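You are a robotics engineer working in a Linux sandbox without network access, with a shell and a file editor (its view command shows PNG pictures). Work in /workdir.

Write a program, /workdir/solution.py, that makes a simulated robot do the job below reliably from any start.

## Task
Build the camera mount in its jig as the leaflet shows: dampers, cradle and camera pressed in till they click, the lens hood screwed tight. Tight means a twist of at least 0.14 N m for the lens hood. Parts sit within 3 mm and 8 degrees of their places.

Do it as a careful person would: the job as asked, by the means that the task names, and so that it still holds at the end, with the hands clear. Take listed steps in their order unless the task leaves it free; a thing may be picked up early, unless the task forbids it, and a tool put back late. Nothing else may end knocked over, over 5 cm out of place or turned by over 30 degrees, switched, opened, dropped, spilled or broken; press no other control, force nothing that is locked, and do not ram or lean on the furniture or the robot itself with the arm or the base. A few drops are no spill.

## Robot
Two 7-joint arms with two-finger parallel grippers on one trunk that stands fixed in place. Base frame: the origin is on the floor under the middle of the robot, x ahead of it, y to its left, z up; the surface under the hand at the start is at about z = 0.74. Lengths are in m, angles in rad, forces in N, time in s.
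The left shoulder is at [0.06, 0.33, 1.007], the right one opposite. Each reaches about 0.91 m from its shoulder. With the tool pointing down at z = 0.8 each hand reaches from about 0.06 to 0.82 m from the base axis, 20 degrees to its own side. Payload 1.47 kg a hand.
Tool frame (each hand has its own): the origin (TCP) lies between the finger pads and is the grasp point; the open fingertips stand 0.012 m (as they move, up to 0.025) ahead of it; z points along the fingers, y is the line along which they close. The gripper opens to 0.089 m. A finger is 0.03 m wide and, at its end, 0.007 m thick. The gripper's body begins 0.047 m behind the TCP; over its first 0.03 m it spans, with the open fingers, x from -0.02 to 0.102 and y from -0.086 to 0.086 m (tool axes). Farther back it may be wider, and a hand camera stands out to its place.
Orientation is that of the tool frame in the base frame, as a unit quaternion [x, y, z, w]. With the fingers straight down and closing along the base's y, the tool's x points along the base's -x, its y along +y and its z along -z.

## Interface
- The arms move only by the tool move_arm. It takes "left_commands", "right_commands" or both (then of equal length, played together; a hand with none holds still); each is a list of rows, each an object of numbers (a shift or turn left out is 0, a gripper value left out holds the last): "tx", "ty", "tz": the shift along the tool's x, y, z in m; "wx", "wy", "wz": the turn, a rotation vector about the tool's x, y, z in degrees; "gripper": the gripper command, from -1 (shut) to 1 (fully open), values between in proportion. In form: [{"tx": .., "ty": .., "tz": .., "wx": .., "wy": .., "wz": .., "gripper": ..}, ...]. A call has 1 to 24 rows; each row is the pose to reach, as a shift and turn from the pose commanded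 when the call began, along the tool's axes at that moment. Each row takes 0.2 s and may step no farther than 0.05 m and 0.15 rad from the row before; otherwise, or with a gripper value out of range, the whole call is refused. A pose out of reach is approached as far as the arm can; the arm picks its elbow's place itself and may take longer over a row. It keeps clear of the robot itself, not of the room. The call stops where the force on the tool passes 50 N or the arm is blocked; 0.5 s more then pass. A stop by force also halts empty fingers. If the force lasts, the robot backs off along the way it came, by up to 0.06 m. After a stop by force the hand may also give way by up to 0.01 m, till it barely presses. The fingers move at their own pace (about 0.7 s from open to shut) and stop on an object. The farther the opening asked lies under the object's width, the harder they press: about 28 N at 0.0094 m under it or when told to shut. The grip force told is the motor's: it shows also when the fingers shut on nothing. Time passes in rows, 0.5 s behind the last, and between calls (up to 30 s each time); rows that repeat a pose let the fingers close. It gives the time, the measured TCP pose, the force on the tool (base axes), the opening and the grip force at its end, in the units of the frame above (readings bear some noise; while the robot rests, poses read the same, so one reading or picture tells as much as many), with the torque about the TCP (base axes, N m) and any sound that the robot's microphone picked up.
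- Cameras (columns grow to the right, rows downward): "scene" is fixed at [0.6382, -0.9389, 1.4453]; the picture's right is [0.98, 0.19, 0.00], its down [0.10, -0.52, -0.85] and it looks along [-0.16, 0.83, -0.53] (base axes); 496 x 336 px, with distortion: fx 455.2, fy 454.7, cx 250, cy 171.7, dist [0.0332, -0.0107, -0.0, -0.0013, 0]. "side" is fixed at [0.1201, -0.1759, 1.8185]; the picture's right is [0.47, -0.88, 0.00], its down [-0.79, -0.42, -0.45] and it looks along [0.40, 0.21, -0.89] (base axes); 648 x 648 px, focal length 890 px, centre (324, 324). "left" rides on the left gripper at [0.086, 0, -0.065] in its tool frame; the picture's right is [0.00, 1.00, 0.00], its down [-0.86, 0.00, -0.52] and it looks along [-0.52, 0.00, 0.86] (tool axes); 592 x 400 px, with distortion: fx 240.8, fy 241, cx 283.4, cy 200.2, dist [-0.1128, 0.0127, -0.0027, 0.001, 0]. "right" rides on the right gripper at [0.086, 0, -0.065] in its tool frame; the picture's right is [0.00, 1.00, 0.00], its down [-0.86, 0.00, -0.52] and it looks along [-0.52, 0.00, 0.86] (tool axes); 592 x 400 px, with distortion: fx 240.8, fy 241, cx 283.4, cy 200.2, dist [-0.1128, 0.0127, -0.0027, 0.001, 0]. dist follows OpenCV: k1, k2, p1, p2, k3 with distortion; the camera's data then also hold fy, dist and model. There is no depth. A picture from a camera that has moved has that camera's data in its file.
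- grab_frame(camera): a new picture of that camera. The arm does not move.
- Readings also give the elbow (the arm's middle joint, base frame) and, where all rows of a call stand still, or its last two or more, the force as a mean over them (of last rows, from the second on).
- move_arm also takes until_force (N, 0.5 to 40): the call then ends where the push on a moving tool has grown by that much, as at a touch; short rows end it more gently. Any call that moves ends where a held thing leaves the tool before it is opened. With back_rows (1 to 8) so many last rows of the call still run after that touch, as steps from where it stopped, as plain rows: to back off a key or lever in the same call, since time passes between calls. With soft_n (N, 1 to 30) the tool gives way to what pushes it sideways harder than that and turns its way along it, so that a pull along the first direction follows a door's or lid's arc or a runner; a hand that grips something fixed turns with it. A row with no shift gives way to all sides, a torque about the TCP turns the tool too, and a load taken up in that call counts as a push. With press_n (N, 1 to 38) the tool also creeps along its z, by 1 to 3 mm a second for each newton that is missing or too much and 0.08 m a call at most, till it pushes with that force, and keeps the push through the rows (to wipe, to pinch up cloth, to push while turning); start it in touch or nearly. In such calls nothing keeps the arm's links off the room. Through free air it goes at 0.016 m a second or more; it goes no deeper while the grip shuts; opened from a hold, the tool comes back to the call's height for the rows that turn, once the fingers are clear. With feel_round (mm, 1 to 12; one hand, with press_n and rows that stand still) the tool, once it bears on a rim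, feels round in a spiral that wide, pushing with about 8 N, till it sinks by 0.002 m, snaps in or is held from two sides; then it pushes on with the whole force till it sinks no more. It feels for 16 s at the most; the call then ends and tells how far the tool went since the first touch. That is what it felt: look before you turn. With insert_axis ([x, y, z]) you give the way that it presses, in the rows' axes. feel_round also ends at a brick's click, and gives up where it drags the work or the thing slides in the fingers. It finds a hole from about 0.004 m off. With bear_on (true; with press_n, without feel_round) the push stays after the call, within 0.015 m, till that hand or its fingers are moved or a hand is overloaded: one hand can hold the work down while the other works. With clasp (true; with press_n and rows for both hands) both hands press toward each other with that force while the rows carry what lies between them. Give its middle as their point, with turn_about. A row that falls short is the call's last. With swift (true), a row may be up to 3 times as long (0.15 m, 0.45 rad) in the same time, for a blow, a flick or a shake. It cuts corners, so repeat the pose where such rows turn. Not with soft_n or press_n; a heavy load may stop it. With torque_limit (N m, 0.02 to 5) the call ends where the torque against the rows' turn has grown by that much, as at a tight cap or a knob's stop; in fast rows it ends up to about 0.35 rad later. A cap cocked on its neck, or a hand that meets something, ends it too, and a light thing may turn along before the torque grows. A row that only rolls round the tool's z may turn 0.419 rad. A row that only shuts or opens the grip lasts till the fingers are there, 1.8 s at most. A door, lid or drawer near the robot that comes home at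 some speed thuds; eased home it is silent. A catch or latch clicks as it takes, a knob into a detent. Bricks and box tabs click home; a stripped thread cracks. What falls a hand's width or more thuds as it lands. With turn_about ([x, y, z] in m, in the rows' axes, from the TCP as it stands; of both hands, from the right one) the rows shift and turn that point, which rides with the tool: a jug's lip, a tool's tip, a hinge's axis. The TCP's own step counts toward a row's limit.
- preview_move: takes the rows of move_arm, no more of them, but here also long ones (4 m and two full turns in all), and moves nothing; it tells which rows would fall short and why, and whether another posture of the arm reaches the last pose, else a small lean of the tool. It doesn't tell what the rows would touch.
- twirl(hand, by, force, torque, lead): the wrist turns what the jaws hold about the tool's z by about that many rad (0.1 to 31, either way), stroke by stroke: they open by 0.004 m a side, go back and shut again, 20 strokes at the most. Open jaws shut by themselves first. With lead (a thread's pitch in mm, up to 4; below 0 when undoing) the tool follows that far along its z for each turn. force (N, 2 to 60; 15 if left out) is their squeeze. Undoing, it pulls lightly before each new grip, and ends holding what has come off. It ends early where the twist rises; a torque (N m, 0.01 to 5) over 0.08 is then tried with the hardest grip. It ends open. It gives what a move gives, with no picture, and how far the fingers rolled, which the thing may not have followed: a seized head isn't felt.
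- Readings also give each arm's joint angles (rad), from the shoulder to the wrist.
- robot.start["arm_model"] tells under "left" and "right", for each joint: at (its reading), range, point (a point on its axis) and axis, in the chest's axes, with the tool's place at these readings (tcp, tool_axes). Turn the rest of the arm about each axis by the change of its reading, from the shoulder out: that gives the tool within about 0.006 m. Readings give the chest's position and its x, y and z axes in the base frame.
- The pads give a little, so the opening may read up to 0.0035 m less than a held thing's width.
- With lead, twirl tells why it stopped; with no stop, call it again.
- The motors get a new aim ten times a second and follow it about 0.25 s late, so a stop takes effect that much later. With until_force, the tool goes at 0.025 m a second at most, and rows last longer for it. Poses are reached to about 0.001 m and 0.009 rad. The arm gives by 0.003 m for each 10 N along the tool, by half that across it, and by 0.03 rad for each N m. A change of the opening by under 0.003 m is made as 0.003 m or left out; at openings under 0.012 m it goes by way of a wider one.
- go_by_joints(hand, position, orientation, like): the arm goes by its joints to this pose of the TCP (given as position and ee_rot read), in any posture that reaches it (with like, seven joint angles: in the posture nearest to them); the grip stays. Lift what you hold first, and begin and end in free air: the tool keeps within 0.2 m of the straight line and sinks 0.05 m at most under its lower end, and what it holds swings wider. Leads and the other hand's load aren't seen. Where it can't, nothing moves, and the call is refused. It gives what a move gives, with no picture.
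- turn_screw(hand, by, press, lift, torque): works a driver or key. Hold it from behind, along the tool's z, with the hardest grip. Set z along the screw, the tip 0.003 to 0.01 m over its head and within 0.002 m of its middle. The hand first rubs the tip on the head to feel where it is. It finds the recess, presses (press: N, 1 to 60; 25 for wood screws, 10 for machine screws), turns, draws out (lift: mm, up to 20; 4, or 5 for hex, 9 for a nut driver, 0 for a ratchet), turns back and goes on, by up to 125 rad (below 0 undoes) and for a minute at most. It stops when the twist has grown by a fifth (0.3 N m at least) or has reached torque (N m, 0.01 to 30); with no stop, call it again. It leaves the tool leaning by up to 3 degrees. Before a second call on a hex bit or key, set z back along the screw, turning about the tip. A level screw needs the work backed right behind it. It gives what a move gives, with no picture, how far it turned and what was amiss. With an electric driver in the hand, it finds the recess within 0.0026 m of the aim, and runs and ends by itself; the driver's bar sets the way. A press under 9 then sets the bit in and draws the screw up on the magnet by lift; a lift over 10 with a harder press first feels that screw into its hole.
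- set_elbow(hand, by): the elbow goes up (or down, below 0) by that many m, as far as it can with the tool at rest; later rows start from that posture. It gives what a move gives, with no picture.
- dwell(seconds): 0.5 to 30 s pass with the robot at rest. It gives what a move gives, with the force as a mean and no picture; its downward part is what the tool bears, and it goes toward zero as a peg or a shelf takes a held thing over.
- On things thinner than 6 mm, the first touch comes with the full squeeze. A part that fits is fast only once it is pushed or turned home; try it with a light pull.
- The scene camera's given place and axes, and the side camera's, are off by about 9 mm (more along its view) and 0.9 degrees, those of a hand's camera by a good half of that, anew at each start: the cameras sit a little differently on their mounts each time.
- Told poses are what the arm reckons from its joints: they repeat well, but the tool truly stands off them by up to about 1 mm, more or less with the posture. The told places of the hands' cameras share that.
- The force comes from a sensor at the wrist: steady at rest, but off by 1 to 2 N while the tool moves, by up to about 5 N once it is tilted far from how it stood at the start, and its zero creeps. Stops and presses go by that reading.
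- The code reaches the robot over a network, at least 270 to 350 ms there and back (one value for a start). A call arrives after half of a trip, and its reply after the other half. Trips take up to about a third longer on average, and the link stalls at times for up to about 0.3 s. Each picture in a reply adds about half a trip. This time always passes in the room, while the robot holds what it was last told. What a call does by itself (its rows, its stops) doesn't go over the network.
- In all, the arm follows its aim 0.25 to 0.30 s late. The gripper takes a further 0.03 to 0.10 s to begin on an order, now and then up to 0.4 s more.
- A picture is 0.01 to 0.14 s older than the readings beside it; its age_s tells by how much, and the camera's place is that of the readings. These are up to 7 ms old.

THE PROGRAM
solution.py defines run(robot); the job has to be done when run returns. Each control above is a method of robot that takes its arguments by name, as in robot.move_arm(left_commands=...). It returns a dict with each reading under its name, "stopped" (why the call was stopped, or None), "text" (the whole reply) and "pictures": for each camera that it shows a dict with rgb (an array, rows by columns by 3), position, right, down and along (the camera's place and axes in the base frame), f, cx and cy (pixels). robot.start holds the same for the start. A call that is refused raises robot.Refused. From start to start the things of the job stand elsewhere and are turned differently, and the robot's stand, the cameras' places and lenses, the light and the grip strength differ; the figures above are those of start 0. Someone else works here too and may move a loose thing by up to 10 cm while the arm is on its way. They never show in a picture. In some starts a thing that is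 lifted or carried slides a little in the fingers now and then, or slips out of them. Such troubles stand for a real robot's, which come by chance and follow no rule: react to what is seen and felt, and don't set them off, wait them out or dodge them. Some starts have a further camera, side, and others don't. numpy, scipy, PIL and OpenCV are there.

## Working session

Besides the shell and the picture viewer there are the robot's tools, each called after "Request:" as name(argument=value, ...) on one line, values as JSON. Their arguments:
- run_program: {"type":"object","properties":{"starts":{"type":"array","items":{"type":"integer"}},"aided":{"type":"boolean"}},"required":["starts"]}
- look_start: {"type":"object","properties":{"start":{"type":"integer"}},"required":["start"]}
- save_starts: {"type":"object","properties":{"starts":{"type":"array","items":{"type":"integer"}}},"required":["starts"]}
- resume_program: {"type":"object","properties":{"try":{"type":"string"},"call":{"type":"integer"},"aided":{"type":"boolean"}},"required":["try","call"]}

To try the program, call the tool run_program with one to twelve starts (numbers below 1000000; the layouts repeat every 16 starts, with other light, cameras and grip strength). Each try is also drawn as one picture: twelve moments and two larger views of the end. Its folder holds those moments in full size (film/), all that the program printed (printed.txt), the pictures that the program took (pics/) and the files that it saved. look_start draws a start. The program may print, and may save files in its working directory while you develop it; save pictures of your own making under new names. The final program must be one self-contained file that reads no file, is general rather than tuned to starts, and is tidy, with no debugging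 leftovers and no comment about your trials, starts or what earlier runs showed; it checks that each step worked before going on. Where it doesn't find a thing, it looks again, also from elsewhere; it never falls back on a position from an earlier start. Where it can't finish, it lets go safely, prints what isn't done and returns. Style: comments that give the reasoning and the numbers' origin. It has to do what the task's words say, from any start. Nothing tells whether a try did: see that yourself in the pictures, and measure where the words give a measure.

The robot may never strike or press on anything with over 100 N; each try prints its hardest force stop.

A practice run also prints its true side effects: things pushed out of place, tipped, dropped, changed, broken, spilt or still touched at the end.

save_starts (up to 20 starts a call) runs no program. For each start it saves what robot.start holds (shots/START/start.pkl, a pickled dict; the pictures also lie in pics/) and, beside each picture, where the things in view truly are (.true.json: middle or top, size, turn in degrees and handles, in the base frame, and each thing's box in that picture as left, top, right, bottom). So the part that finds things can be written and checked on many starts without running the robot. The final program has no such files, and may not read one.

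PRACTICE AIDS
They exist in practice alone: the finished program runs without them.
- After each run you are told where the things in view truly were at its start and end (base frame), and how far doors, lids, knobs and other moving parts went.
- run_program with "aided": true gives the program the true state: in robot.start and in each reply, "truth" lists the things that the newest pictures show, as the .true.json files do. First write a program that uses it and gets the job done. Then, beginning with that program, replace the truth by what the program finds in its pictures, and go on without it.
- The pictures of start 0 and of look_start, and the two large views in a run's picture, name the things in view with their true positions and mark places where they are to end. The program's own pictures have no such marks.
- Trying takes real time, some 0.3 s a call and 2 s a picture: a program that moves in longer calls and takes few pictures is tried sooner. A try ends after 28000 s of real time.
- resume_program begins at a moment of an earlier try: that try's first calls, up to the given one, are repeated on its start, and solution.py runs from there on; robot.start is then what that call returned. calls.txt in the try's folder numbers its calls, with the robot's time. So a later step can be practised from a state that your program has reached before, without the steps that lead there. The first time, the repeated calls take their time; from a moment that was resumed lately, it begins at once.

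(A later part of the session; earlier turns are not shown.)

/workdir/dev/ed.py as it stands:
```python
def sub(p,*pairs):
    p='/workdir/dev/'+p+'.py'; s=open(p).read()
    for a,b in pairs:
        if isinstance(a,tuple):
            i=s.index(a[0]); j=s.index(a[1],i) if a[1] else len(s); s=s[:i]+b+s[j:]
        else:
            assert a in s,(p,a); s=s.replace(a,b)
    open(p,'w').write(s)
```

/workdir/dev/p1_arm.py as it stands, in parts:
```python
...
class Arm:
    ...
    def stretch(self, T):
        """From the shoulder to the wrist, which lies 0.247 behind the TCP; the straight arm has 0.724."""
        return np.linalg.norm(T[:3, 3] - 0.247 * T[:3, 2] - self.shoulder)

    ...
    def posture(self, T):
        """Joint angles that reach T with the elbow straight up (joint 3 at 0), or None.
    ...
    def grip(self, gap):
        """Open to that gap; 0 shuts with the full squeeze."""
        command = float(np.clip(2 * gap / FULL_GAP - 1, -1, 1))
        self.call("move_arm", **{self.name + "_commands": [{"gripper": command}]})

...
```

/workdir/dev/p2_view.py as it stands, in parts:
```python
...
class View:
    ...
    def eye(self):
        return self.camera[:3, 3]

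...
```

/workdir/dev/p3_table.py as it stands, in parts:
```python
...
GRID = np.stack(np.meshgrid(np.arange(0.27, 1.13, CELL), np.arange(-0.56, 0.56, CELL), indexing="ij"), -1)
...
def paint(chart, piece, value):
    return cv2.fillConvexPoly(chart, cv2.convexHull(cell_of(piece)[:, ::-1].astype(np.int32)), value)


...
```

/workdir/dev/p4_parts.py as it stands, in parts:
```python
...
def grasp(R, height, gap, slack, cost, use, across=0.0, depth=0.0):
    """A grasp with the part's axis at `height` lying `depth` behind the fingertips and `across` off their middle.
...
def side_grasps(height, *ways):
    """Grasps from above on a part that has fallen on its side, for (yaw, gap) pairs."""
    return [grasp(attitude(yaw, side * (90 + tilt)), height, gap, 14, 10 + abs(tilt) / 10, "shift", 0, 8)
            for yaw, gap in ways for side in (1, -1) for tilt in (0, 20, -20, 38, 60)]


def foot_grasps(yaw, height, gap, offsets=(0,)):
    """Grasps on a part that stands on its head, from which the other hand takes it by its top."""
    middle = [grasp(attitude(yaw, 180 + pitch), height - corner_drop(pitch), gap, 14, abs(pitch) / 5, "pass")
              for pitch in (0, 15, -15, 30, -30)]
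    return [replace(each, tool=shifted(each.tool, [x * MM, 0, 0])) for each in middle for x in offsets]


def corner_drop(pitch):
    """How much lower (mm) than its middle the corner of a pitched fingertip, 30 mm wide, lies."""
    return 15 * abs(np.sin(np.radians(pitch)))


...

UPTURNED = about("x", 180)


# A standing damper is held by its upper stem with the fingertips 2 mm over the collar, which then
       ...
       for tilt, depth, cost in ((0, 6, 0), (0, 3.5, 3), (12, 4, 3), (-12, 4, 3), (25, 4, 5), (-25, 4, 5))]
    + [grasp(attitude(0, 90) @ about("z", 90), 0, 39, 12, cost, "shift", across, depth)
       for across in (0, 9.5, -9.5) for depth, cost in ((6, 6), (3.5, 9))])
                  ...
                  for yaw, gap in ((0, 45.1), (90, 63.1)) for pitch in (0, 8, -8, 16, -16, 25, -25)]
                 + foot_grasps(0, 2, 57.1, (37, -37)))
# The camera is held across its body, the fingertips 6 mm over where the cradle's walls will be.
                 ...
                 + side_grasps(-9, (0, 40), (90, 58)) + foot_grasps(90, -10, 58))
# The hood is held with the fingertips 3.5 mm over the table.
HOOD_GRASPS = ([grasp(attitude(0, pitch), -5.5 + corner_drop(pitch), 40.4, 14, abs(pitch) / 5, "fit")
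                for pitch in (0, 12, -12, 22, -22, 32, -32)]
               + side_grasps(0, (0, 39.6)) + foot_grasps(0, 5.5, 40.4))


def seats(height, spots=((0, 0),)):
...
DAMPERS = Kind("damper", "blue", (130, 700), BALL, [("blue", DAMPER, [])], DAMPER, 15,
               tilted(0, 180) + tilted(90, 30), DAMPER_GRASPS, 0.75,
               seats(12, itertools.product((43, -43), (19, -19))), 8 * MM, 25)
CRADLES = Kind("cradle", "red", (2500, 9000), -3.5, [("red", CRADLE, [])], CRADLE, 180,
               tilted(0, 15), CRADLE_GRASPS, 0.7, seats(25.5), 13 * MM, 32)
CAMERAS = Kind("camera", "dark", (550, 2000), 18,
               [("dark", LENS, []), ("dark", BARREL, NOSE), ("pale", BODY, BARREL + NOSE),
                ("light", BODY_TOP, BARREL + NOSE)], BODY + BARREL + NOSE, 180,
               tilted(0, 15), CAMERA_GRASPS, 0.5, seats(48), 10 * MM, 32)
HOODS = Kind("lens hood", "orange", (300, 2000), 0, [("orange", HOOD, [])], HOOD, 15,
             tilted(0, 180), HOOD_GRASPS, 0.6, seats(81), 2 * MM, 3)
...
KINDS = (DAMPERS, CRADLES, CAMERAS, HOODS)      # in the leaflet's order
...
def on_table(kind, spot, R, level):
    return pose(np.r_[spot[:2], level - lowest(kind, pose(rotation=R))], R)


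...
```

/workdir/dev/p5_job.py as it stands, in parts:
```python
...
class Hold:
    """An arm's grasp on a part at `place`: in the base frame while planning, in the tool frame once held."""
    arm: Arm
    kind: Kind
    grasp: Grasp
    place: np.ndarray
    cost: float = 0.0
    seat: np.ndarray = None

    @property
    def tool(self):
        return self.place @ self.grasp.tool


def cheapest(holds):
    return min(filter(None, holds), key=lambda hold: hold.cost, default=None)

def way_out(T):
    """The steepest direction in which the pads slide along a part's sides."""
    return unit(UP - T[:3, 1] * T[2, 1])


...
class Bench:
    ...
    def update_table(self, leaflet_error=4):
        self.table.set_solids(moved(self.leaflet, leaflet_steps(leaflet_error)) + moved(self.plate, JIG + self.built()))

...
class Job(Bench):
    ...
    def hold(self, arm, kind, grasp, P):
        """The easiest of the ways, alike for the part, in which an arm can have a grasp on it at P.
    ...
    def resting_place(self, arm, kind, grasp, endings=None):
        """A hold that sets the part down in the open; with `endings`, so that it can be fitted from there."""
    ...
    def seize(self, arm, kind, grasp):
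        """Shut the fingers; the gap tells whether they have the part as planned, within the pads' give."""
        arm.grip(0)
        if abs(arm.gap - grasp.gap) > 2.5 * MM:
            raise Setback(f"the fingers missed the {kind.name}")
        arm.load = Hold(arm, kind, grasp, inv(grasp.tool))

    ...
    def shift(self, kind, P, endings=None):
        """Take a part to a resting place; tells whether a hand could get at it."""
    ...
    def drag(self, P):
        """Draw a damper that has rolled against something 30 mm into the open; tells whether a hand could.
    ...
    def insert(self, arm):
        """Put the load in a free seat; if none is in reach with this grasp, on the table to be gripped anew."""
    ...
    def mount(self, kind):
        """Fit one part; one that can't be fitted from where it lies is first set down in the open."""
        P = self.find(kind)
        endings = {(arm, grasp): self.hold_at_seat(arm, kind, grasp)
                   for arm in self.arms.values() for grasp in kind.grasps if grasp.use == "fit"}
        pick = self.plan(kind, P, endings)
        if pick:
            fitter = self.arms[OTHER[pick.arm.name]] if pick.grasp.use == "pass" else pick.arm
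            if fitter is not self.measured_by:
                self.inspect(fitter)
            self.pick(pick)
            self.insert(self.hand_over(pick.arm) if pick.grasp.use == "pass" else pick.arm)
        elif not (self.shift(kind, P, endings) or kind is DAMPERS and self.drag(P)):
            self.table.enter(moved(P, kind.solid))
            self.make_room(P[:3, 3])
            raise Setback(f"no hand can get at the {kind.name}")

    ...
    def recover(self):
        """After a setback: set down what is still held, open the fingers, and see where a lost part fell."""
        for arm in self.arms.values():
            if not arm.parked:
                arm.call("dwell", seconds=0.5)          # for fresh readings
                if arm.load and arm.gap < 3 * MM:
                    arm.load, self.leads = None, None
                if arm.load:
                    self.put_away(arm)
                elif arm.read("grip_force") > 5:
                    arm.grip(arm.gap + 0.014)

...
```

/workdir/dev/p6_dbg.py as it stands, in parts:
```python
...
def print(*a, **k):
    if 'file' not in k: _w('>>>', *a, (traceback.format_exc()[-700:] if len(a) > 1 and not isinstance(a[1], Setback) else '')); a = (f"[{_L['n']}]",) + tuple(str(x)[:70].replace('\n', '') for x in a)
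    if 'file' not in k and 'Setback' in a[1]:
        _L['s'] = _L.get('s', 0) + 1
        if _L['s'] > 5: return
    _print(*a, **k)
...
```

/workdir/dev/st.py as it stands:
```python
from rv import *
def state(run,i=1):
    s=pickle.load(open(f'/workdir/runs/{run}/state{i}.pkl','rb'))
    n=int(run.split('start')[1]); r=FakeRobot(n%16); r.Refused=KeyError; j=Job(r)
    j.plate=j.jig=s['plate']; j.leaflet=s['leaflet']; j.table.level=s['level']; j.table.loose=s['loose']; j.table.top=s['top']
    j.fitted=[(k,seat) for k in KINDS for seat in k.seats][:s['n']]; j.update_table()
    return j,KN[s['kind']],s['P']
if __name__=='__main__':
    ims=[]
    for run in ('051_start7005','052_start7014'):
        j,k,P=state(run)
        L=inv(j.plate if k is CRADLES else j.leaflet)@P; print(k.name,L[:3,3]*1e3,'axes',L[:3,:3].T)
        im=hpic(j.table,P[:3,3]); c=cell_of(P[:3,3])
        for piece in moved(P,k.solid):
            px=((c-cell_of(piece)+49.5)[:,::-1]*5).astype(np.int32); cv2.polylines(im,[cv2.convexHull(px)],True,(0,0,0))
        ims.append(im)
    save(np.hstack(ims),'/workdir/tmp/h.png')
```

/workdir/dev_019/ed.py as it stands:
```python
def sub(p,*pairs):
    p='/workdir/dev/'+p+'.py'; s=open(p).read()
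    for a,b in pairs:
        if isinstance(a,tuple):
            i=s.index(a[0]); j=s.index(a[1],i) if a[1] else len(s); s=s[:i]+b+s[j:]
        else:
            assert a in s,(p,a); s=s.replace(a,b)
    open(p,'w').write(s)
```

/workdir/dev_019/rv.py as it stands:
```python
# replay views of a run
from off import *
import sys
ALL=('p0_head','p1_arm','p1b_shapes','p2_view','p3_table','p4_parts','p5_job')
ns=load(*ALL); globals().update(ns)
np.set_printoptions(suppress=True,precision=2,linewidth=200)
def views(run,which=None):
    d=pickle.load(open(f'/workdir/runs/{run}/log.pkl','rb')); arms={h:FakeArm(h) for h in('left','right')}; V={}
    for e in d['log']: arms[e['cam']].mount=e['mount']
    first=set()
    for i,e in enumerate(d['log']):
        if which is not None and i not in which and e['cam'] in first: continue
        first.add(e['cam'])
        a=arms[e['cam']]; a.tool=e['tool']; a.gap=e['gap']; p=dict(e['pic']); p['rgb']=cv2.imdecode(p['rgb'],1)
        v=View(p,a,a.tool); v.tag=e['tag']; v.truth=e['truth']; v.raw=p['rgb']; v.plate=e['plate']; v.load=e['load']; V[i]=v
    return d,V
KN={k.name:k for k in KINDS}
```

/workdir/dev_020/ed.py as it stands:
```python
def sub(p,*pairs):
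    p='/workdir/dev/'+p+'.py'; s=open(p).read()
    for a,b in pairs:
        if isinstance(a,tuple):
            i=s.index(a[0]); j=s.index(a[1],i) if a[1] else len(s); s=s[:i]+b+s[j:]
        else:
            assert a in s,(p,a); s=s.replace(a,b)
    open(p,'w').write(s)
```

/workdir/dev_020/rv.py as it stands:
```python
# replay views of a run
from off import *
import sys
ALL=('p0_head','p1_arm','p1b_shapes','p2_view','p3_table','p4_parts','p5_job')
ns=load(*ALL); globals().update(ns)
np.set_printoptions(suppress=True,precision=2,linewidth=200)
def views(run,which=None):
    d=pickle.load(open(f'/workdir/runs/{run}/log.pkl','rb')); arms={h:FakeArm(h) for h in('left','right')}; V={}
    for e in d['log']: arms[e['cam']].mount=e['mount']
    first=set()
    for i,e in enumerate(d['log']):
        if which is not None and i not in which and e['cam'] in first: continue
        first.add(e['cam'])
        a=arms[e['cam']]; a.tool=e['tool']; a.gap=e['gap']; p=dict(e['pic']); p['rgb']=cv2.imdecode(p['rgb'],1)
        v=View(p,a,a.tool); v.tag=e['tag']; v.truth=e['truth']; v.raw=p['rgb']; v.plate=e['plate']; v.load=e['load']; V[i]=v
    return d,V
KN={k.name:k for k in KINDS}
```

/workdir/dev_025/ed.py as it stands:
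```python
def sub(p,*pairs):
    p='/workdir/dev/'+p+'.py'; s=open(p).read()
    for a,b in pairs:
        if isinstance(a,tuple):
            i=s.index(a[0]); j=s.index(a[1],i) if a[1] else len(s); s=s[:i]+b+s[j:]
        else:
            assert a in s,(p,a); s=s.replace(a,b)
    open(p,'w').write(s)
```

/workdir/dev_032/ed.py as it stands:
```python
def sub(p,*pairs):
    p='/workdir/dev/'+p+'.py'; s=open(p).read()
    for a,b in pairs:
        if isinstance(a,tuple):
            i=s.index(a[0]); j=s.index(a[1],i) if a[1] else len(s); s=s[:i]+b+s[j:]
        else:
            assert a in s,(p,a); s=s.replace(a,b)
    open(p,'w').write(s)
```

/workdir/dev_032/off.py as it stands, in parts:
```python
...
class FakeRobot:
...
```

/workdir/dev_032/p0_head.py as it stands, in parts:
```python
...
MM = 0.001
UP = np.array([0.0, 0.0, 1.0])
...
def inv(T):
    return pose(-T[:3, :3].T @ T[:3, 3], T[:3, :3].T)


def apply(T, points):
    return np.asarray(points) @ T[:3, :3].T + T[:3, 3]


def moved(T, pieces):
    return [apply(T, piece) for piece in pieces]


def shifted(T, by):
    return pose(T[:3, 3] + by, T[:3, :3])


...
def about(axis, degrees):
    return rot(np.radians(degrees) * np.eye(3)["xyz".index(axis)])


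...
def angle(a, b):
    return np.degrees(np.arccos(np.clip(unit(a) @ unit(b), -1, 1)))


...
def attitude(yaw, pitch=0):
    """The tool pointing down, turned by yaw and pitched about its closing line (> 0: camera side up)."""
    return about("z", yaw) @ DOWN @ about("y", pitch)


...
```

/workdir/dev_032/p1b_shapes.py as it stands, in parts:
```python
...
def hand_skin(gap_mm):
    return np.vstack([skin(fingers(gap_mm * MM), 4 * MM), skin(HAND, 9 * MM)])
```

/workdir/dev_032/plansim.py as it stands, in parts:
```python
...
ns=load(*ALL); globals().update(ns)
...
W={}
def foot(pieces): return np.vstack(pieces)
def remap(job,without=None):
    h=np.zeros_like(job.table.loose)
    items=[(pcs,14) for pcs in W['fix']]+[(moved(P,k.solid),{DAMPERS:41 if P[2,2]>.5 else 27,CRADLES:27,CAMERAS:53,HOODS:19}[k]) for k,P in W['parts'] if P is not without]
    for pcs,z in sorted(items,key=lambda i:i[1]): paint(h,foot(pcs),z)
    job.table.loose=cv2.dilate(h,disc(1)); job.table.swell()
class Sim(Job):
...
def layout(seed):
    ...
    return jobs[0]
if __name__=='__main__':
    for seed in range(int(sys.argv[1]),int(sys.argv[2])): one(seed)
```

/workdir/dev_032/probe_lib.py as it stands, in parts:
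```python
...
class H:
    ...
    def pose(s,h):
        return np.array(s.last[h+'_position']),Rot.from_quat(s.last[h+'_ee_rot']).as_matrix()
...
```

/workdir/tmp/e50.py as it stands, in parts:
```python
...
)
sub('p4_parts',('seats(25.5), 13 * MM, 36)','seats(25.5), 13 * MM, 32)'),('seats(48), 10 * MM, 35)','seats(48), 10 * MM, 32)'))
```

View /workdir/tmp/h.png

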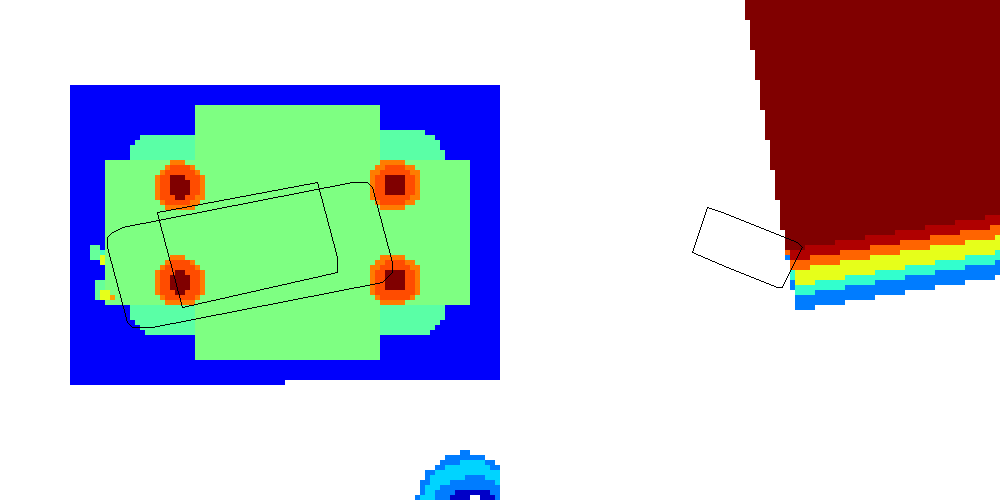

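```bash
cd /workdir && cat > tmp/e52.py <<'E'
import sys; sys.path.insert(0,'/workdir/dev')
from ed import sub
sub('p4_parts',
 ('''def foot_grasps(yaw, height, gap, offsets=(0,)):
    """Grasps on a part that stands on its head, from which the other hand takes it by its top."""
    middle = [grasp(attitude(yaw, 180 + pitch), height - corner_drop(pitch), gap, 14, abs(pitch) / 5, "pass")
              for pitch in (0, 15, -15, 30, -30)]
    return [replace(each, tool=shifted(each.tool, [x * MM, 0, 0])) for each in middle for x in offsets]
''','''def foot_grasps(yaw, height, gap):
    """Grasps on a part that stands on its head, from which the other hand takes it by its top."""
    return [grasp(attitude(yaw, 180 + pitch), height - corner_drop(pitch), gap, 14, abs(pitch) / 5, "pass")
            for pitch in (0, 15, -15, 30, -30)]


def off_middle(grasps, x, y=0):
    """The same grasps that far (mm) off the part's middle, to either side."""
    return [replace(each, tool=shifted(each.tool, [side * x * MM, side * y * MM, 0]))
            for each in grasps for side in (1, -1)]


def wall_grasps(yaw):
    """Grasps on a wall of the cradle's pocket, which is 2.7 mm thick; they need next to no room beside it."""
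    return [grasp(attitude(yaw, pitch), -1.5 + corner_drop(pitch), 2.7, 12, 12 + abs(pitch) / 10, "shift")
            for pitch in (0, 20, -20, 40, -40)]
'''),
 ('''                 + foot_grasps(0, 2, 57.1, (37, -37)))''',
  '''                 + off_middle(foot_grasps(0, 2, 57.1), 37)
                 + off_middle(wall_grasps(90), 30.7) + off_middle(wall_grasps(0), 0, 21.7))'''),
 ('''# The hood is held with the fingertips 3.5 mm over the table.
''','''# The hood is held with the fingertips 3.5 mm over the table.  One that has rolled against something
# leaves no room for a finger at its rim; it is held by its two faces, to lay it in the open first.
'''),
 ('''               + side_grasps(0, (0, 39.6)) + foot_grasps(0, 5.5, 40.4))''',
  '''               + side_grasps(0, (0, 39.6)) + foot_grasps(0, 5.5, 40.4)
               + [grasp(END_TO_END, 0, 17.5, 12, 20 + abs(across) / 5 - depth / 5, "shift", across, depth)
                  for across in (0, 15, -15) for depth in (2, -9)])'''),
 ('''UPTURNED = about("x", 180)

''','''UPTURNED = about("x", 180)
END_TO_END = attitude(0, 90) @ about("z", 90)           # the fingers close along the part's axis
'''),
 ('grasp(attitude(0, 90) @ about("z", 90), 0, 39,','grasp(END_TO_END, 0, 39,'),
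)
sub('p5_job',
 ('elif not (self.shift(kind, P, endings) or kind is DAMPERS and self.drag(P)):','elif not (self.shift(kind, P, endings) or self.shift(kind, P) or kind is DAMPERS and self.drag(P)):'),
 ('''        """Shut the fingers; the gap tells whether they have the part as planned, within the pads' give."""
        arm.grip(0)
        if abs(arm.gap - grasp.gap) > 2.5 * MM:''','''        """Shut the fingers; the gap tells whether they have the part as planned, within the pads' give."""
        arm.grip(0)
        if abs(arm.gap - grasp.gap) > 2.5 * MM or arm.empty:'''),
 ('if arm.load and arm.gap < 3 * MM:','if arm.load and arm.empty:'),
)
sub('p1_arm',
 ('''    @property
    def force(self):''','''    @property
    def empty(self):
        """Whether the fingers have shut on nothing; the thinnest thing that they take reads 2 mm."""
        return self.gap < 1 * MM

    @property
    def force(self):'''))
E
python3 tmp/e52.py; grep -h -A1 "held thing left" runs/0[234]*/trace.txt | grep -o " g[-0-9.]* " | sort | uniq -c | sort -rn | head -12 | tr '\n' ' '; echo; grep -h "   \. . recover " runs/0[234]*/trace.txt | grep -o " g[-0-9.]* " | sort | uniq -c | sort -rn | head -14 | tr '\n' ' '
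cat > dev/t40.py <<'E'
from st import *
for run in ('051_start7005','052_start7014'):
    j,k,P=state(run)
    picks=sorted(filter(None,[j.hold(a,k,g,P) for a in j.arms.values() for g in k.grasps]),key=lambda h:h.cost)
    for h in picks[:8]: print(k.name,h.arm.name,k.grasps.index(h.grasp),round(h.cost,1),'lean',round(angle(h.tool[:3,2],-UP)),'stretch',round(h.arm.stretch(h.tool),3),'rest',bool(j.resting_place(h.arm,k,h.grasp)))
    print(len(picks))
E
cd dev; python3 t40.py
```

```text
    130  g0.0        3  g7.9        1  g9.6        1  g7.6        1  g6.0        1  g5.6        1  g3.6        1  g29.7        1  g25.3        1  g21.1        1  g18.9        1  g15.2  
    288  g0.0      187  g88.8       96  g39.9       74  g58.0       64  g7.2       56  g40.8       54  g40.0       52  g40.9       44  g88.7       36  g88.9       35  g45.2       23  g54.3       20  g7.3       10  g24.1  cradle left 31 20.5 lean 8 stretch 0.695 rest True
cradle right 31 21.2 lean 8 stretch 0.709 rest True
cradle left 32 21.6 lean 8 stretch 0.695 rest False
cradle left 30 27.2 lean 8 stretch 0.659 rest True
cradle left 40 27.6 lean 56 stretch 0.682 rest True
cradle left 33 28.5 lean 8 stretch 0.659 rest False
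cradle left 43 28.8 lean 56 stretch 0.682 rest False
7
0
```

```bash
cd /workdir/dev && cat > t41.py <<'E'
from st import *
j,k,P=state('052_start7014')
print(P[:3,3],P[:3,2])
rows=[]
for a in j.arms.values():
  for yawoff in (0,):
    for across in (0,15,-15,24,-24):
      for depth in (2,-9):
        g=grasp(END_TO_END,0,17.5,12,0,'shift',across,depth)
        for Fl in (np.eye(4),pose(rotation=UPTURNED)):
          for turn in k.turns:
            T=P@turn@Fl@g.tool
            if angle(T[:3,2],-UP)<63:
                room=min(j.table.room(apply(shifted(T,r*way_out(T)),hand_skin(30))) for r in (0,.02))
                if room: rows.append((a.name,across,depth,Fl[2,2],round(angle(T[:3,2],-UP)),T[:3,2].round(2).tolist(),room,round(a.stretch(T),3),a.posture(T) is not None))
for r in sorted(rows,key=lambda r:r[7])[:14]: print(r)
E
python3 t41.py
```

```text
[0.77 0.2  0.76] [ 0.93 -0.36 -0.  ]
('left', -15, 2, np.float64(-1.0), 30, [-0.18, -0.47, -0.87], 2, np.float64(0.768), False)
('left', 15, -9, np.float64(1.0), 30, [-0.18, -0.47, -0.87], 4, np.float64(0.77), False)
('left', -15, -9, np.float64(-1.0), 30, [-0.18, -0.47, -0.87], 6, np.float64(0.77), False)
('left', 24, -9, np.float64(1.0), 30, [-0.18, -0.47, -0.87], 4, np.float64(0.773), False)
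('left', -24, -9, np.float64(-1.0), 30, [-0.18, -0.47, -0.87], 12, np.float64(0.773), False)
('left', 15, -9, np.float64(1.0), 45, [-0.26, -0.66, -0.71], 6, np.float64(0.794), False)
('left', 0, -9, np.float64(1.0), 60, [-0.31, -0.81, -0.5], 4, np.float64(0.815), False)
('right', -15, 2, np.float64(-1.0), 30, [-0.18, -0.47, -0.87], 2, np.float64(1.018), False)
('right', 15, -9, np.float64(1.0), 30, [-0.18, -0.47, -0.87], 4, np.float64(1.023), False)
('right', -15, -9, np.float64(-1.0), 30, [-0.18, -0.47, -0.87], 6, np.float64(1.023), False)
('right', 24, -9, np.float64(1.0), 30, [-0.18, -0.47, -0.87], 4, np.float64(1.03), False)
('right', -24, -9, np.float64(-1.0), 30, [-0.18, -0.47, -0.87], 12, np.float64(1.03), False)
('right', 15, -9, np.float64(1.0), 45, [-0.26, -0.66, -0.71], 6, np.float64(1.074), False)
('right', 0, -9, np.float64(1.0), 60, [-0.31, -0.81, -0.5], 4, np.float64(1.108), False)
```

```bash
cd /workdir/dev && python3 - <<'E'
from ed import sub
sub('p4_parts',
 ('''               + [grasp(END_TO_END, 0, 17.5, 12, 20 + abs(across) / 5 - depth / 5, "shift", across, depth)
                  for across in (0, 15, -15) for depth in (2, -9)])''',
  '''               + [grasp(attitude(0, 90) @ about("z", side * 90) @ about("x", lean), 0, 17.5, 14,
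                        20 + abs(lean) / 3 + abs(across) / 5, "shift", across, -8)
                  for side in (1, -1) for lean in (0, 15, -15, 30, -30) for across in (0, 16, -16)])'''),
 ('''END_TO_END = attitude(0, 90) @ about("z", 90)           # the fingers close along the part's axis
''','\n'),
 ('grasp(END_TO_END, 0, 39,','grasp(attitude(0, 90) @ about("z", 90), 0, 39,'))
E
python3 t40.py | tail -8
cat > mc.py <<'E'
# coverage of fallen poses: mc.py KIND FROM TO
import sys
args=sys.argv[1:]; sys.argv=sys.argv[:1]
from plansim import *
KN={k.name.split()[-1]:k for k in KINDS}
def case(kind,seed):
    layout(seed); r=np.random.default_rng(seed+999); rb=FakeRobot(seed%16); rb.Refused=KeyError; j=Sim(rb)
    n={DAMPERS:r.integers(4),CRADLES:4,CAMERAS:5,HOODS:6}[kind]
    j.leaflet,j.plate=W['leaflet'],W['plate']; j.jig=j.plate; j.fitted=[(k,s) for k in KINDS for s in k.seats][:n]
    order=sorted(W['parts'],key=lambda p:KINDS.index(p[0])); me=order[n]; W['parts']=order[n+1:]
    j.table.top=(GRID[...,0]>0.3)
    j.update_table(0); remap(j); occ=j.table.heights>3; j.update_table()
    def free(P): return not occ[paint(np.zeros_like(j.table.loose),foot(moved(P,kind.solid)),1)>0].any()
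    for _ in range(200):
        s=r.random(); spot=me[1][:2,3]*(1-s)+j.plate[:2,3]*s+r.normal(0,.015,2)
        R0={DAMPERS:[about('y',90)],CRADLES:[np.eye(3),UPTURNED],CAMERAS:[np.eye(3),about('x',90),about('x',90),about('y',90),about('y',133),UPTURNED],HOODS:[about('y',90)]}[kind]
        R=about('z',r.uniform(0,360))@R0[r.integers(len(R0))]
        if free(on_table(kind,spot,R,.74)): break
    way=np.cross(R[:,2],UP)[:2]*r.choice([1,-1]) if kind is HOODS else about('z',r.uniform(0,360))[:2,0]
    touch=False
    for _ in range(int(r.exponential({DAMPERS:40,CRADLES:15,CAMERAS:25,HOODS:90}[kind]))):
        if not free(on_table(kind,spot+way*MM,R,.74)): touch=True; break
        spot=spot+way*MM
    P=on_table(kind,spot,R,.74)
    if spot[0]<.31 or abs(spot[1])>.54: return j,P,touch,'off'
    if not any(j.hold(a,kind,g,P) for g in kind.grasps for a in j.arms.values()):
        j.close_in=lambda h:None; j.leads={DAMPERS:[P[:3,3]]}
        ns['Arm'].nudge=lambda *a,**k:None
        return j,P,touch,'drag' if kind is DAMPERS and j.drag(P) else 'NONE'
    return j,P,touch,'ok' if any(j.hold(a,kind,g,P) for g in kind.grasps if g.cost<20 for a in j.arms.values()) else 'new'
if __name__=='__main__':
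    from collections import Counter
    kind=KN[args[0]]; C=Counter()
    for seed in range(int(args[1]),int(args[2])):
        j,P,touch,res=case(kind,seed); C[res]+=1
        if res=='NONE':
            L=inv(j.leaflet)@P; print(seed,'at',P[:2,3]*1e3,'plate',(P-j.plate)[:2,3]*1e3,'leaflet',L[:2,3]*1e3,'axis',L[:3,2]*100,'touch',touch)
    print(kind.name,dict(C))
E
nproc; for k in hood damper camera cradle; do (OMP_NUM_THREADS=1 timeout 550 python3 mc.py $k 0 300 > /tmp/mc_$k.txt 2>&1 &) ; done; sleep 100; tail -n 22 /tmp/mc_*.txt
```

```text
7
lens hood left 45 35.4 lean 21 stretch 0.678 rest True
lens hood left 26 35.6 lean 33 stretch 0.701 rest True
lens hood left 31 38.6 lean 52 stretch 0.655 rest True
lens hood left 51 41.0 lean 41 stretch 0.635 rest True
lens hood left 32 41.1 lean 41 stretch 0.635 rest True
lens hood left 49 41.2 lean 41 stretch 0.629 rest True
6
2
==> /tmp/mc_camera.txt <==
25 at [739.  48.] plate [159. -42.] leaflet [-39. -56.] axis [-77.  64.   0.] touch True
31 at [ 862. -263.] plate [ 182. -253.] leaflet [ -43. -313.] axis [-12. -99.   0.] touch False
51 at [846. -96.] plate [ 166. -186.] leaflet [ -11. -275.] axis [-97. -26.   0.] touch False
63 at [ 884. -145.] plate [ 254. -235.] leaflet [  74. -259.] axis [ 88. -47.   0.] touch False
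66 at [ 792. -284.] plate [ 112. -224.] leaflet [ -55. -297.] axis [  -0.    0. -100.] touch False
69 at [750.  99.] plate [120.  59.] leaflet [-89.  35.] axis [29. 96.  0.] touch False
99 at [ 816. -106.] plate [ 186. -146.] leaflet [ -32. -207.] axis [-18. -98.   0.] touch False
100 at [771. -41.] plate [141.  69.] leaflet [-53. -40.] axis [ 22. -98.   0.] touch False
110 at [777. -46.] plate [ 97. -86.] leaflet [-117.  -95.] axis [ 42. -91.   0.] touch True
118 at [ 827. -162.] plate [ 147. -202.] leaflet [ -33. -266.] axis [ 56. -83.   0.] touch False
153 at [774.  16.] plate [ 94. -24.] leaflet [-110.  -91.] axis [-42.  91.   0.] touch False
218 at [791.  68.] plate [111. -22.] leaflet [-102.  -17.] axis [-32. -95.   0.] touch False
262 at [735.  11.] plate [105. -29.] leaflet [-122.  -89.] axis [  10. -100.    0.] touch False
268 at [ 771. -147.] plate [ 91. -37.] leaflet [-133.  -93.] axis [   0.   -0. -100.] touch True
271 at [727.  96.] plate [97. 56.] leaflet [-102.   44.] axis [ 78. -63.   0.] touch True
274 at [805. -64.] plate [125.  46.] leaflet [-89. -14.] axis [-71.  70.   0.] touch False
camera {'ok': 284, 'NONE': 16}

==> /tmp/mc_cradle.txt <==
cradle {'ok': 300}

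==> /tmp/mc_damper.txt <==

==> /tmp/mc_hood.txt <==
263 at [ 962. -503.] plate [ 382. -393.] leaflet [ 235. -409.] axis [-58. -81.   0.] touch False
lens hood {'off': 7, 'ok': 261, 'new': 31, 'NONE': 1}
```

```bash
cd /workdir/dev && python3 - <<'E'
from ed import sub
sub('p4_parts',
 ('''               + [grasp(attitude(0, 90) @ about("z", side * 90) @ about("x", lean), 0, 17.5, 14,
                        20 + abs(lean) / 3 + abs(across) / 5, "shift", across, -8)
                  for side in (1, -1) for lean in (0, 15, -15, 30, -30) for across in (0, 16, -16)])''',
  '''               + [grasp(attitude(0, 90) @ about("z", side * 90) @ about("x", lean), 0, 17.5, 14,
                        20 + abs(lean) / 3 + abs(across) / 5, "shift", across, -8)
                  for side in (1, -1) for lean in LEANS for across in (0, 16, -16)])'''),
 (('def side_grasps','def foot_grasps'),'''# A hand that leans toward one finger reaches farther; the part tips into line as the fingers shut.
LEANS = (0, 15, -15, 25, -25)


def side_grasps(height, *ways, leans=(0,)):
    """Grasps from above on a part that has fallen on its side, for (yaw, gap) pairs."""
    return [grasp(attitude(yaw, side * (90 + tilt)) @ about("x", lean), height, gap, 14 + abs(lean) / 2,
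                  10 + abs(tilt) / 10 + abs(lean), "shift", 0, 8 - abs(lean) / 2)
            for yaw, gap in ways for side in (1, -1) for tilt in (0, 20, -20, 38, 60) for lean in leans]


'''),
 ('+ side_grasps(-9, (0, 40), (90, 58)) +','+ side_grasps(-9, (0, 40), (90, 58), leans=LEANS) +'))
E
cat /tmp/mc_damper.txt; python3 t40.py | tail -7; OMP_NUM_THREADS=1 python3 mc.py camera 0 300
```

```text
28 at [823.  56.] plate [143. 116.] leaflet [-42. 124.] axis [98. 22.  0.] touch False
63 at [809.  56.] plate [179. -34.] leaflet [-21. -66.] axis [ 88. -47.   0.] touch True
damper {'ok': 259, 'drag': 37, 'NONE': 2, 'off': 2}
lens hood left 45 35.4 lean 21 stretch 0.678 rest True
lens hood left 26 35.6 lean 33 stretch 0.701 rest True
lens hood left 31 36.3 lean 50 stretch 0.676 rest True
lens hood left 51 38.5 lean 38 stretch 0.657 rest True
lens hood left 32 38.7 lean 38 stretch 0.657 rest True
lens hood left 49 43.7 lean 38 stretch 0.651 rest True
6
51 at [846. -96.] plate [ 166. -186.] leaflet [ -11. -275.] axis [-97. -26.   0.] touch False
63 at [ 884. -145.] plate [ 254. -235.] leaflet [  74. -259.] axis [ 88. -47.   0.] touch False
153 at [774.  16.] plate [ 94. -24.] leaflet [-110.  -91.] axis [-42.  91.   0.] touch False
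218 at [791.  68.] plate [111. -22.] leaflet [-102.  -17.] axis [-32. -95.   0.] touch False
262 at [735.  11.] plate [105. -29.] leaflet [-122.  -89.] axis [  10. -100.    0.] touch False
camera {'ok': 284, 'new': 11, 'NONE': 5}
```

```bash
cd /workdir && ls && cat build.sh && cat dev/mkresume.py && md5sum final_046.py solution.py && wc -l dev/p*.py
```

```text
__pycache__
bak039
bak046
build.sh
dev
dev_019
dev_020
dev_025
dev_032
final_036.py
final_039.py
final_046.py
mont.py
pics
runs
shots
solution.py
start0
summ.py
tmp
tr.sh
#!/bin/bash
# build.sh dev | final
cd /workdir/dev
cat p0_head.py p1_arm.py p1b_shapes.py p2_view.py p3_table.py p4_parts.py p5_job.py > ../solution.py
[ "$1" = dev ] && cat p6_dbg.py >> ../solution.py
python3 -m py_compile ../solution.py && wc -l ../solution.py
# mkresume.py RUN NFITTED [RUN NFITTED ...] : probe that takes bearings from an earlier dev run of the same start
import sys,pickle,numpy as np
S=[]
for run,n in zip(sys.argv[1::2],sys.argv[2::2]):
    d=pickle.load(open(f'/workdir/runs/{run}/log.pkl','rb'))
    m={e['cam']:e['mount'].round(6).tolist() for e in d['log']}
    f=d['log'][0]['pic']['f'] if d['log'][0]['cam']=='left' else None
    S.append(dict(mount=m,plate=d['plate'].round(6).tolist(),leaflet=d['leaflet'].round(6).tolist(),level=float(d['level']),n=int(n),f=f))
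print(f'''
_S={S!r}
def _gb(self):
    f=self.arms['left'].robot.start['pictures']['left']['f']
    s=min(_S,key=lambda s:abs(s['f']-f)+np.linalg.norm(np.array(s['plate'])[:2,3]-np.mean([t['centre'][:2] for t in self.arms['left'].robot.start['truth'] if t['name']=='rubber damper'] or [[0,0]],0)))
    for a in self.arms.values(): a.mount=np.array(s['mount'][a.name]); self.park(a)
    views=self.survey(); self.table.find_top(views)
    self.plate=self.jig=np.array(s['plate']); self.leaflet=np.array(s['leaflet']); self.table.level=s['level']
    self.fitted=[(k,seat) for k in KINDS for seat in k.seats][:s['n']]
    self.update_table(); self.take_stock(views)
Bench.get_bearings=_gb
_find=Bench.find
def _f(s,kind):
    P=_find(s,kind); _L['nf']=_L.get('nf',0)+1
    pickle.dump(dict(kind=kind.name,P=P,loose=s.table.loose,top=s.table.top,plate=s.plate,leaflet=s.leaflet,level=s.table.level,n=len(s.fitted)),open(f"state{{_L['nf']}}.pkl",'wb'))
    return P
Bench.find=_f
_mr=Job.make_room
def _m(s,spot):
    _L['mr']=_L.get('mr',0)+1
    if _L['mr']>=2: raise KeyboardInterrupt
    return _mr(s,spot)
Job.make_room=_m
_run2=run
def run(robot):
    robot.start['pictures']={{}}
    for n in SIDE:
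        r=robot.grab_frame(camera=n); robot.start['pictures'][n]=r['pictures'][n]
    robot.start['truth']=robot.grab_frame(camera='scene')['truth']
    try: _run2(robot)
    except KeyboardInterrupt: pass
''')
67667c495d3278631e2af34a77d01e96  final_046.py
e7dfe8c945ac14865bf192485e23a5dd  solution.py
   110 dev/p0_head.py
   214 dev/p1_arm.py
    81 dev/p1b_shapes.py
   211 dev/p2_view.py
   132 dev/p3_table.py
   268 dev/p4_parts.py
   769 dev/p5_job.py
    77 dev/p6_dbg.py
    84 dev/plansim.py
    11 dev/probe10.py
    23 dev/probe11.py
    30 dev/probe12.py
    25 dev/probe2.py
    25 dev/probe3.py
    38 dev/probe4.py
    21 dev/probe5.py
    21 dev/probe6.py
    24 dev/probe7.py
    23 dev/probe8.py
    30 dev/probe9.py
    51 dev/probe_lib.py
    12 dev/pv.py
  2280 total
```

```bash
cd /workdir && for f in p0_head p1_arm p1b_shapes p2_view p3_table p4_parts p5_job; do diff -u bak046/$f.py dev/$f.py; done
```

```text
--- bak046/p1_arm.py	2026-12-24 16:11:01.913190816 +0000
+++ dev/p1_arm.py	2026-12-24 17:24:25.866490975 +0000
@@ -54,6 +54,11 @@
         return float(self.read("finger_gap"))
 
     @property
+    def empty(self):
+        """Whether the fingers have shut on nothing; the thinnest thing that they take reads 2 mm."""
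+        return self.gap < 1 * MM
+
+    @property
     def force(self):
         return self.read("mean force" if f"{self.name}_mean force" in self.reply else "wrist_force")
 
--- bak046/p4_parts.py	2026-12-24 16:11:01.913277993 +0000
+++ dev/p4_parts.py	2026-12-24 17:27:37.470486580 +0000
@@ -20,17 +20,33 @@
     return Grasp(pose(UP * height * MM - R @ on_pads, R), gap * MM, (gap + slack) * MM, cost, use)
 
 
-def side_grasps(height, *ways):
+# A hand that leans toward one finger reaches farther; the part tips into line as the fingers shut.
+LEANS = (0, 15, -15, 25, -25)
+
+
+def side_grasps(height, *ways, leans=(0,)):
     """Grasps from above on a part that has fallen on its side, for (yaw, gap) pairs."""
-    return [grasp(attitude(yaw, side * (90 + tilt)), height, gap, 14, 10 + abs(tilt) / 10, "shift", 0, 8)
-            for yaw, gap in ways for side in (1, -1) for tilt in (0, 20, -20, 38, 60)]
+    return [grasp(attitude(yaw, side * (90 + tilt)) @ about("x", lean), height, gap, 14 + abs(lean) / 2,
+                  10 + abs(tilt) / 10 + abs(lean), "shift", 0, 8 - abs(lean) / 2)
+            for yaw, gap in ways for side in (1, -1) for tilt in (0, 20, -20, 38, 60) for lean in leans]
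 
 
-def foot_grasps(yaw, height, gap, offsets=(0,)):
+def foot_grasps(yaw, height, gap):
     """Grasps on a part that stands on its head, from which the other hand takes it by its top."""
-    middle = [grasp(attitude(yaw, 180 + pitch), height - corner_drop(pitch), gap, 14, abs(pitch) / 5, "pass")
-              for pitch in (0, 15, -15, 30, -30)]
-    return [replace(each, tool=shifted(each.tool, [x * MM, 0, 0])) for each in middle for x in offsets]
+    return [grasp(attitude(yaw, 180 + pitch), height - corner_drop(pitch), gap, 14, abs(pitch) / 5, "pass")
+            for pitch in (0, 15, -15, 30, -30)]
+
+
+def off_middle(grasps, x, y=0):
+    """The same grasps that far (mm) off the part's middle, to either side."""
+    return [replace(each, tool=shifted(each.tool, [side * x * MM, side * y * MM, 0]))
+            for each in grasps for side in (1, -1)]
+
+
+def wall_grasps(yaw):
+    """Grasps on a wall of the cradle's pocket, which is 2.7 mm thick; they need next to no room beside it."""
+    return [grasp(attitude(yaw, pitch), -1.5 + corner_drop(pitch), 2.7, 12, 12 + abs(pitch) / 10, "shift")
+            for pitch in (0, 20, -20, 40, -40)]
 
 
 def corner_drop(pitch):
@@ -91,15 +107,20 @@
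 CRADLE_GRASPS = ([grasp(attitude(yaw, pitch), -1.5 + corner_drop(pitch), gap, 13, abs(pitch) / 4 + yaw / 30,
                         "shift" if yaw or abs(pitch) > 16 else "fit")
                   for yaw, gap in ((0, 45.1), (90, 63.1)) for pitch in (0, 8, -8, 16, -16, 25, -25)]
-                 + foot_grasps(0, 2, 57.1, (37, -37)))
+                 + off_middle(foot_grasps(0, 2, 57.1), 37)
+                 + off_middle(wall_grasps(90), 30.7) + off_middle(wall_grasps(0), 0, 21.7))
 # The camera is held across its body, the fingertips 6 mm over where the cradle's walls will be.
 CAMERA_GRASPS = ([grasp(attitude(yaw, pitch), -10 + corner_drop(pitch), gap, 14, abs(pitch) / 6 + yaw / 90, "fit")
                   for yaw, gap in ((0, 40), (90, 58)) for pitch in (0, 10, -10, 20, -20, 30, -30, 38, -38, 45, -45)]
-                 + side_grasps(-9, (0, 40), (90, 58)) + foot_grasps(90, -10, 58))
-# The hood is held with the fingertips 3.5 mm over the table.
+                 + side_grasps(-9, (0, 40), (90, 58), leans=LEANS) + foot_grasps(90, -10, 58))
+# The hood is held with the fingertips 3.5 mm over the table.  One that has rolled against something
+# leaves no room for a finger at its rim; it is held by its two faces, to lay it in the open first.
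 HOOD_GRASPS = ([grasp(attitude(0, pitch), -5.5 + corner_drop(pitch), 40.4, 14, abs(pitch) / 5, "fit")
                 for pitch in (0, 12, -12, 22, -22, 32, -32)]
-               + side_grasps(0, (0, 39.6)) + foot_grasps(0, 5.5, 40.4))
+               + side_grasps(0, (0, 39.6)) + foot_grasps(0, 5.5, 40.4)
+               + [grasp(attitude(0, 90) @ about("z", side * 90) @ about("x", lean), 0, 17.5, 14,
+                        20 + abs(lean) / 3 + abs(across) / 5, "shift", across, -8)
+                  for side in (1, -1) for lean in LEANS for across in (0, 16, -16)])
 
 
 def seats(height, spots=((0, 0),)):
--- bak046/p5_job.py	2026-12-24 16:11:01.913303577 +0000
+++ dev/p5_job.py	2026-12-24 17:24:25.865966477 +0000
@@ -423,7 +423,7 @@
     def seize(self, arm, kind, grasp):
         """Shut the fingers; the gap tells whether they have the part as planned, within the pads' give."""
         arm.grip(0)
-        if abs(arm.gap - grasp.gap) > 2.5 * MM:
+        if abs(arm.gap - grasp.gap) > 2.5 * MM or arm.empty:
             raise Setback(f"the fingers missed the {kind.name}")
         arm.load = Hold(arm, kind, grasp, inv(grasp.tool))
 
@@ -661,7 +661,7 @@
                 self.inspect(fitter)
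             self.pick(pick)
             self.insert(self.hand_over(pick.arm) if pick.grasp.use == "pass" else pick.arm)
-        elif not (self.shift(kind, P, endings) or kind is DAMPERS and self.drag(P)):
+        elif not (self.shift(kind, P, endings) or self.shift(kind, P) or kind is DAMPERS and self.drag(P)):
             self.table.enter(moved(P, kind.solid))
             self.make_room(P[:3, 3])
             raise Setback(f"no hand can get at the {kind.name}")
@@ -713,7 +713,7 @@
         for arm in self.arms.values():
             if not arm.parked:
                 arm.call("dwell", seconds=0.5)          # for fresh readings
-                if arm.load and arm.gap < 3 * MM:
+                if arm.load and arm.empty:
                     arm.load, self.leads = None, None
                 if arm.load:
                     self.put_away(arm)
```

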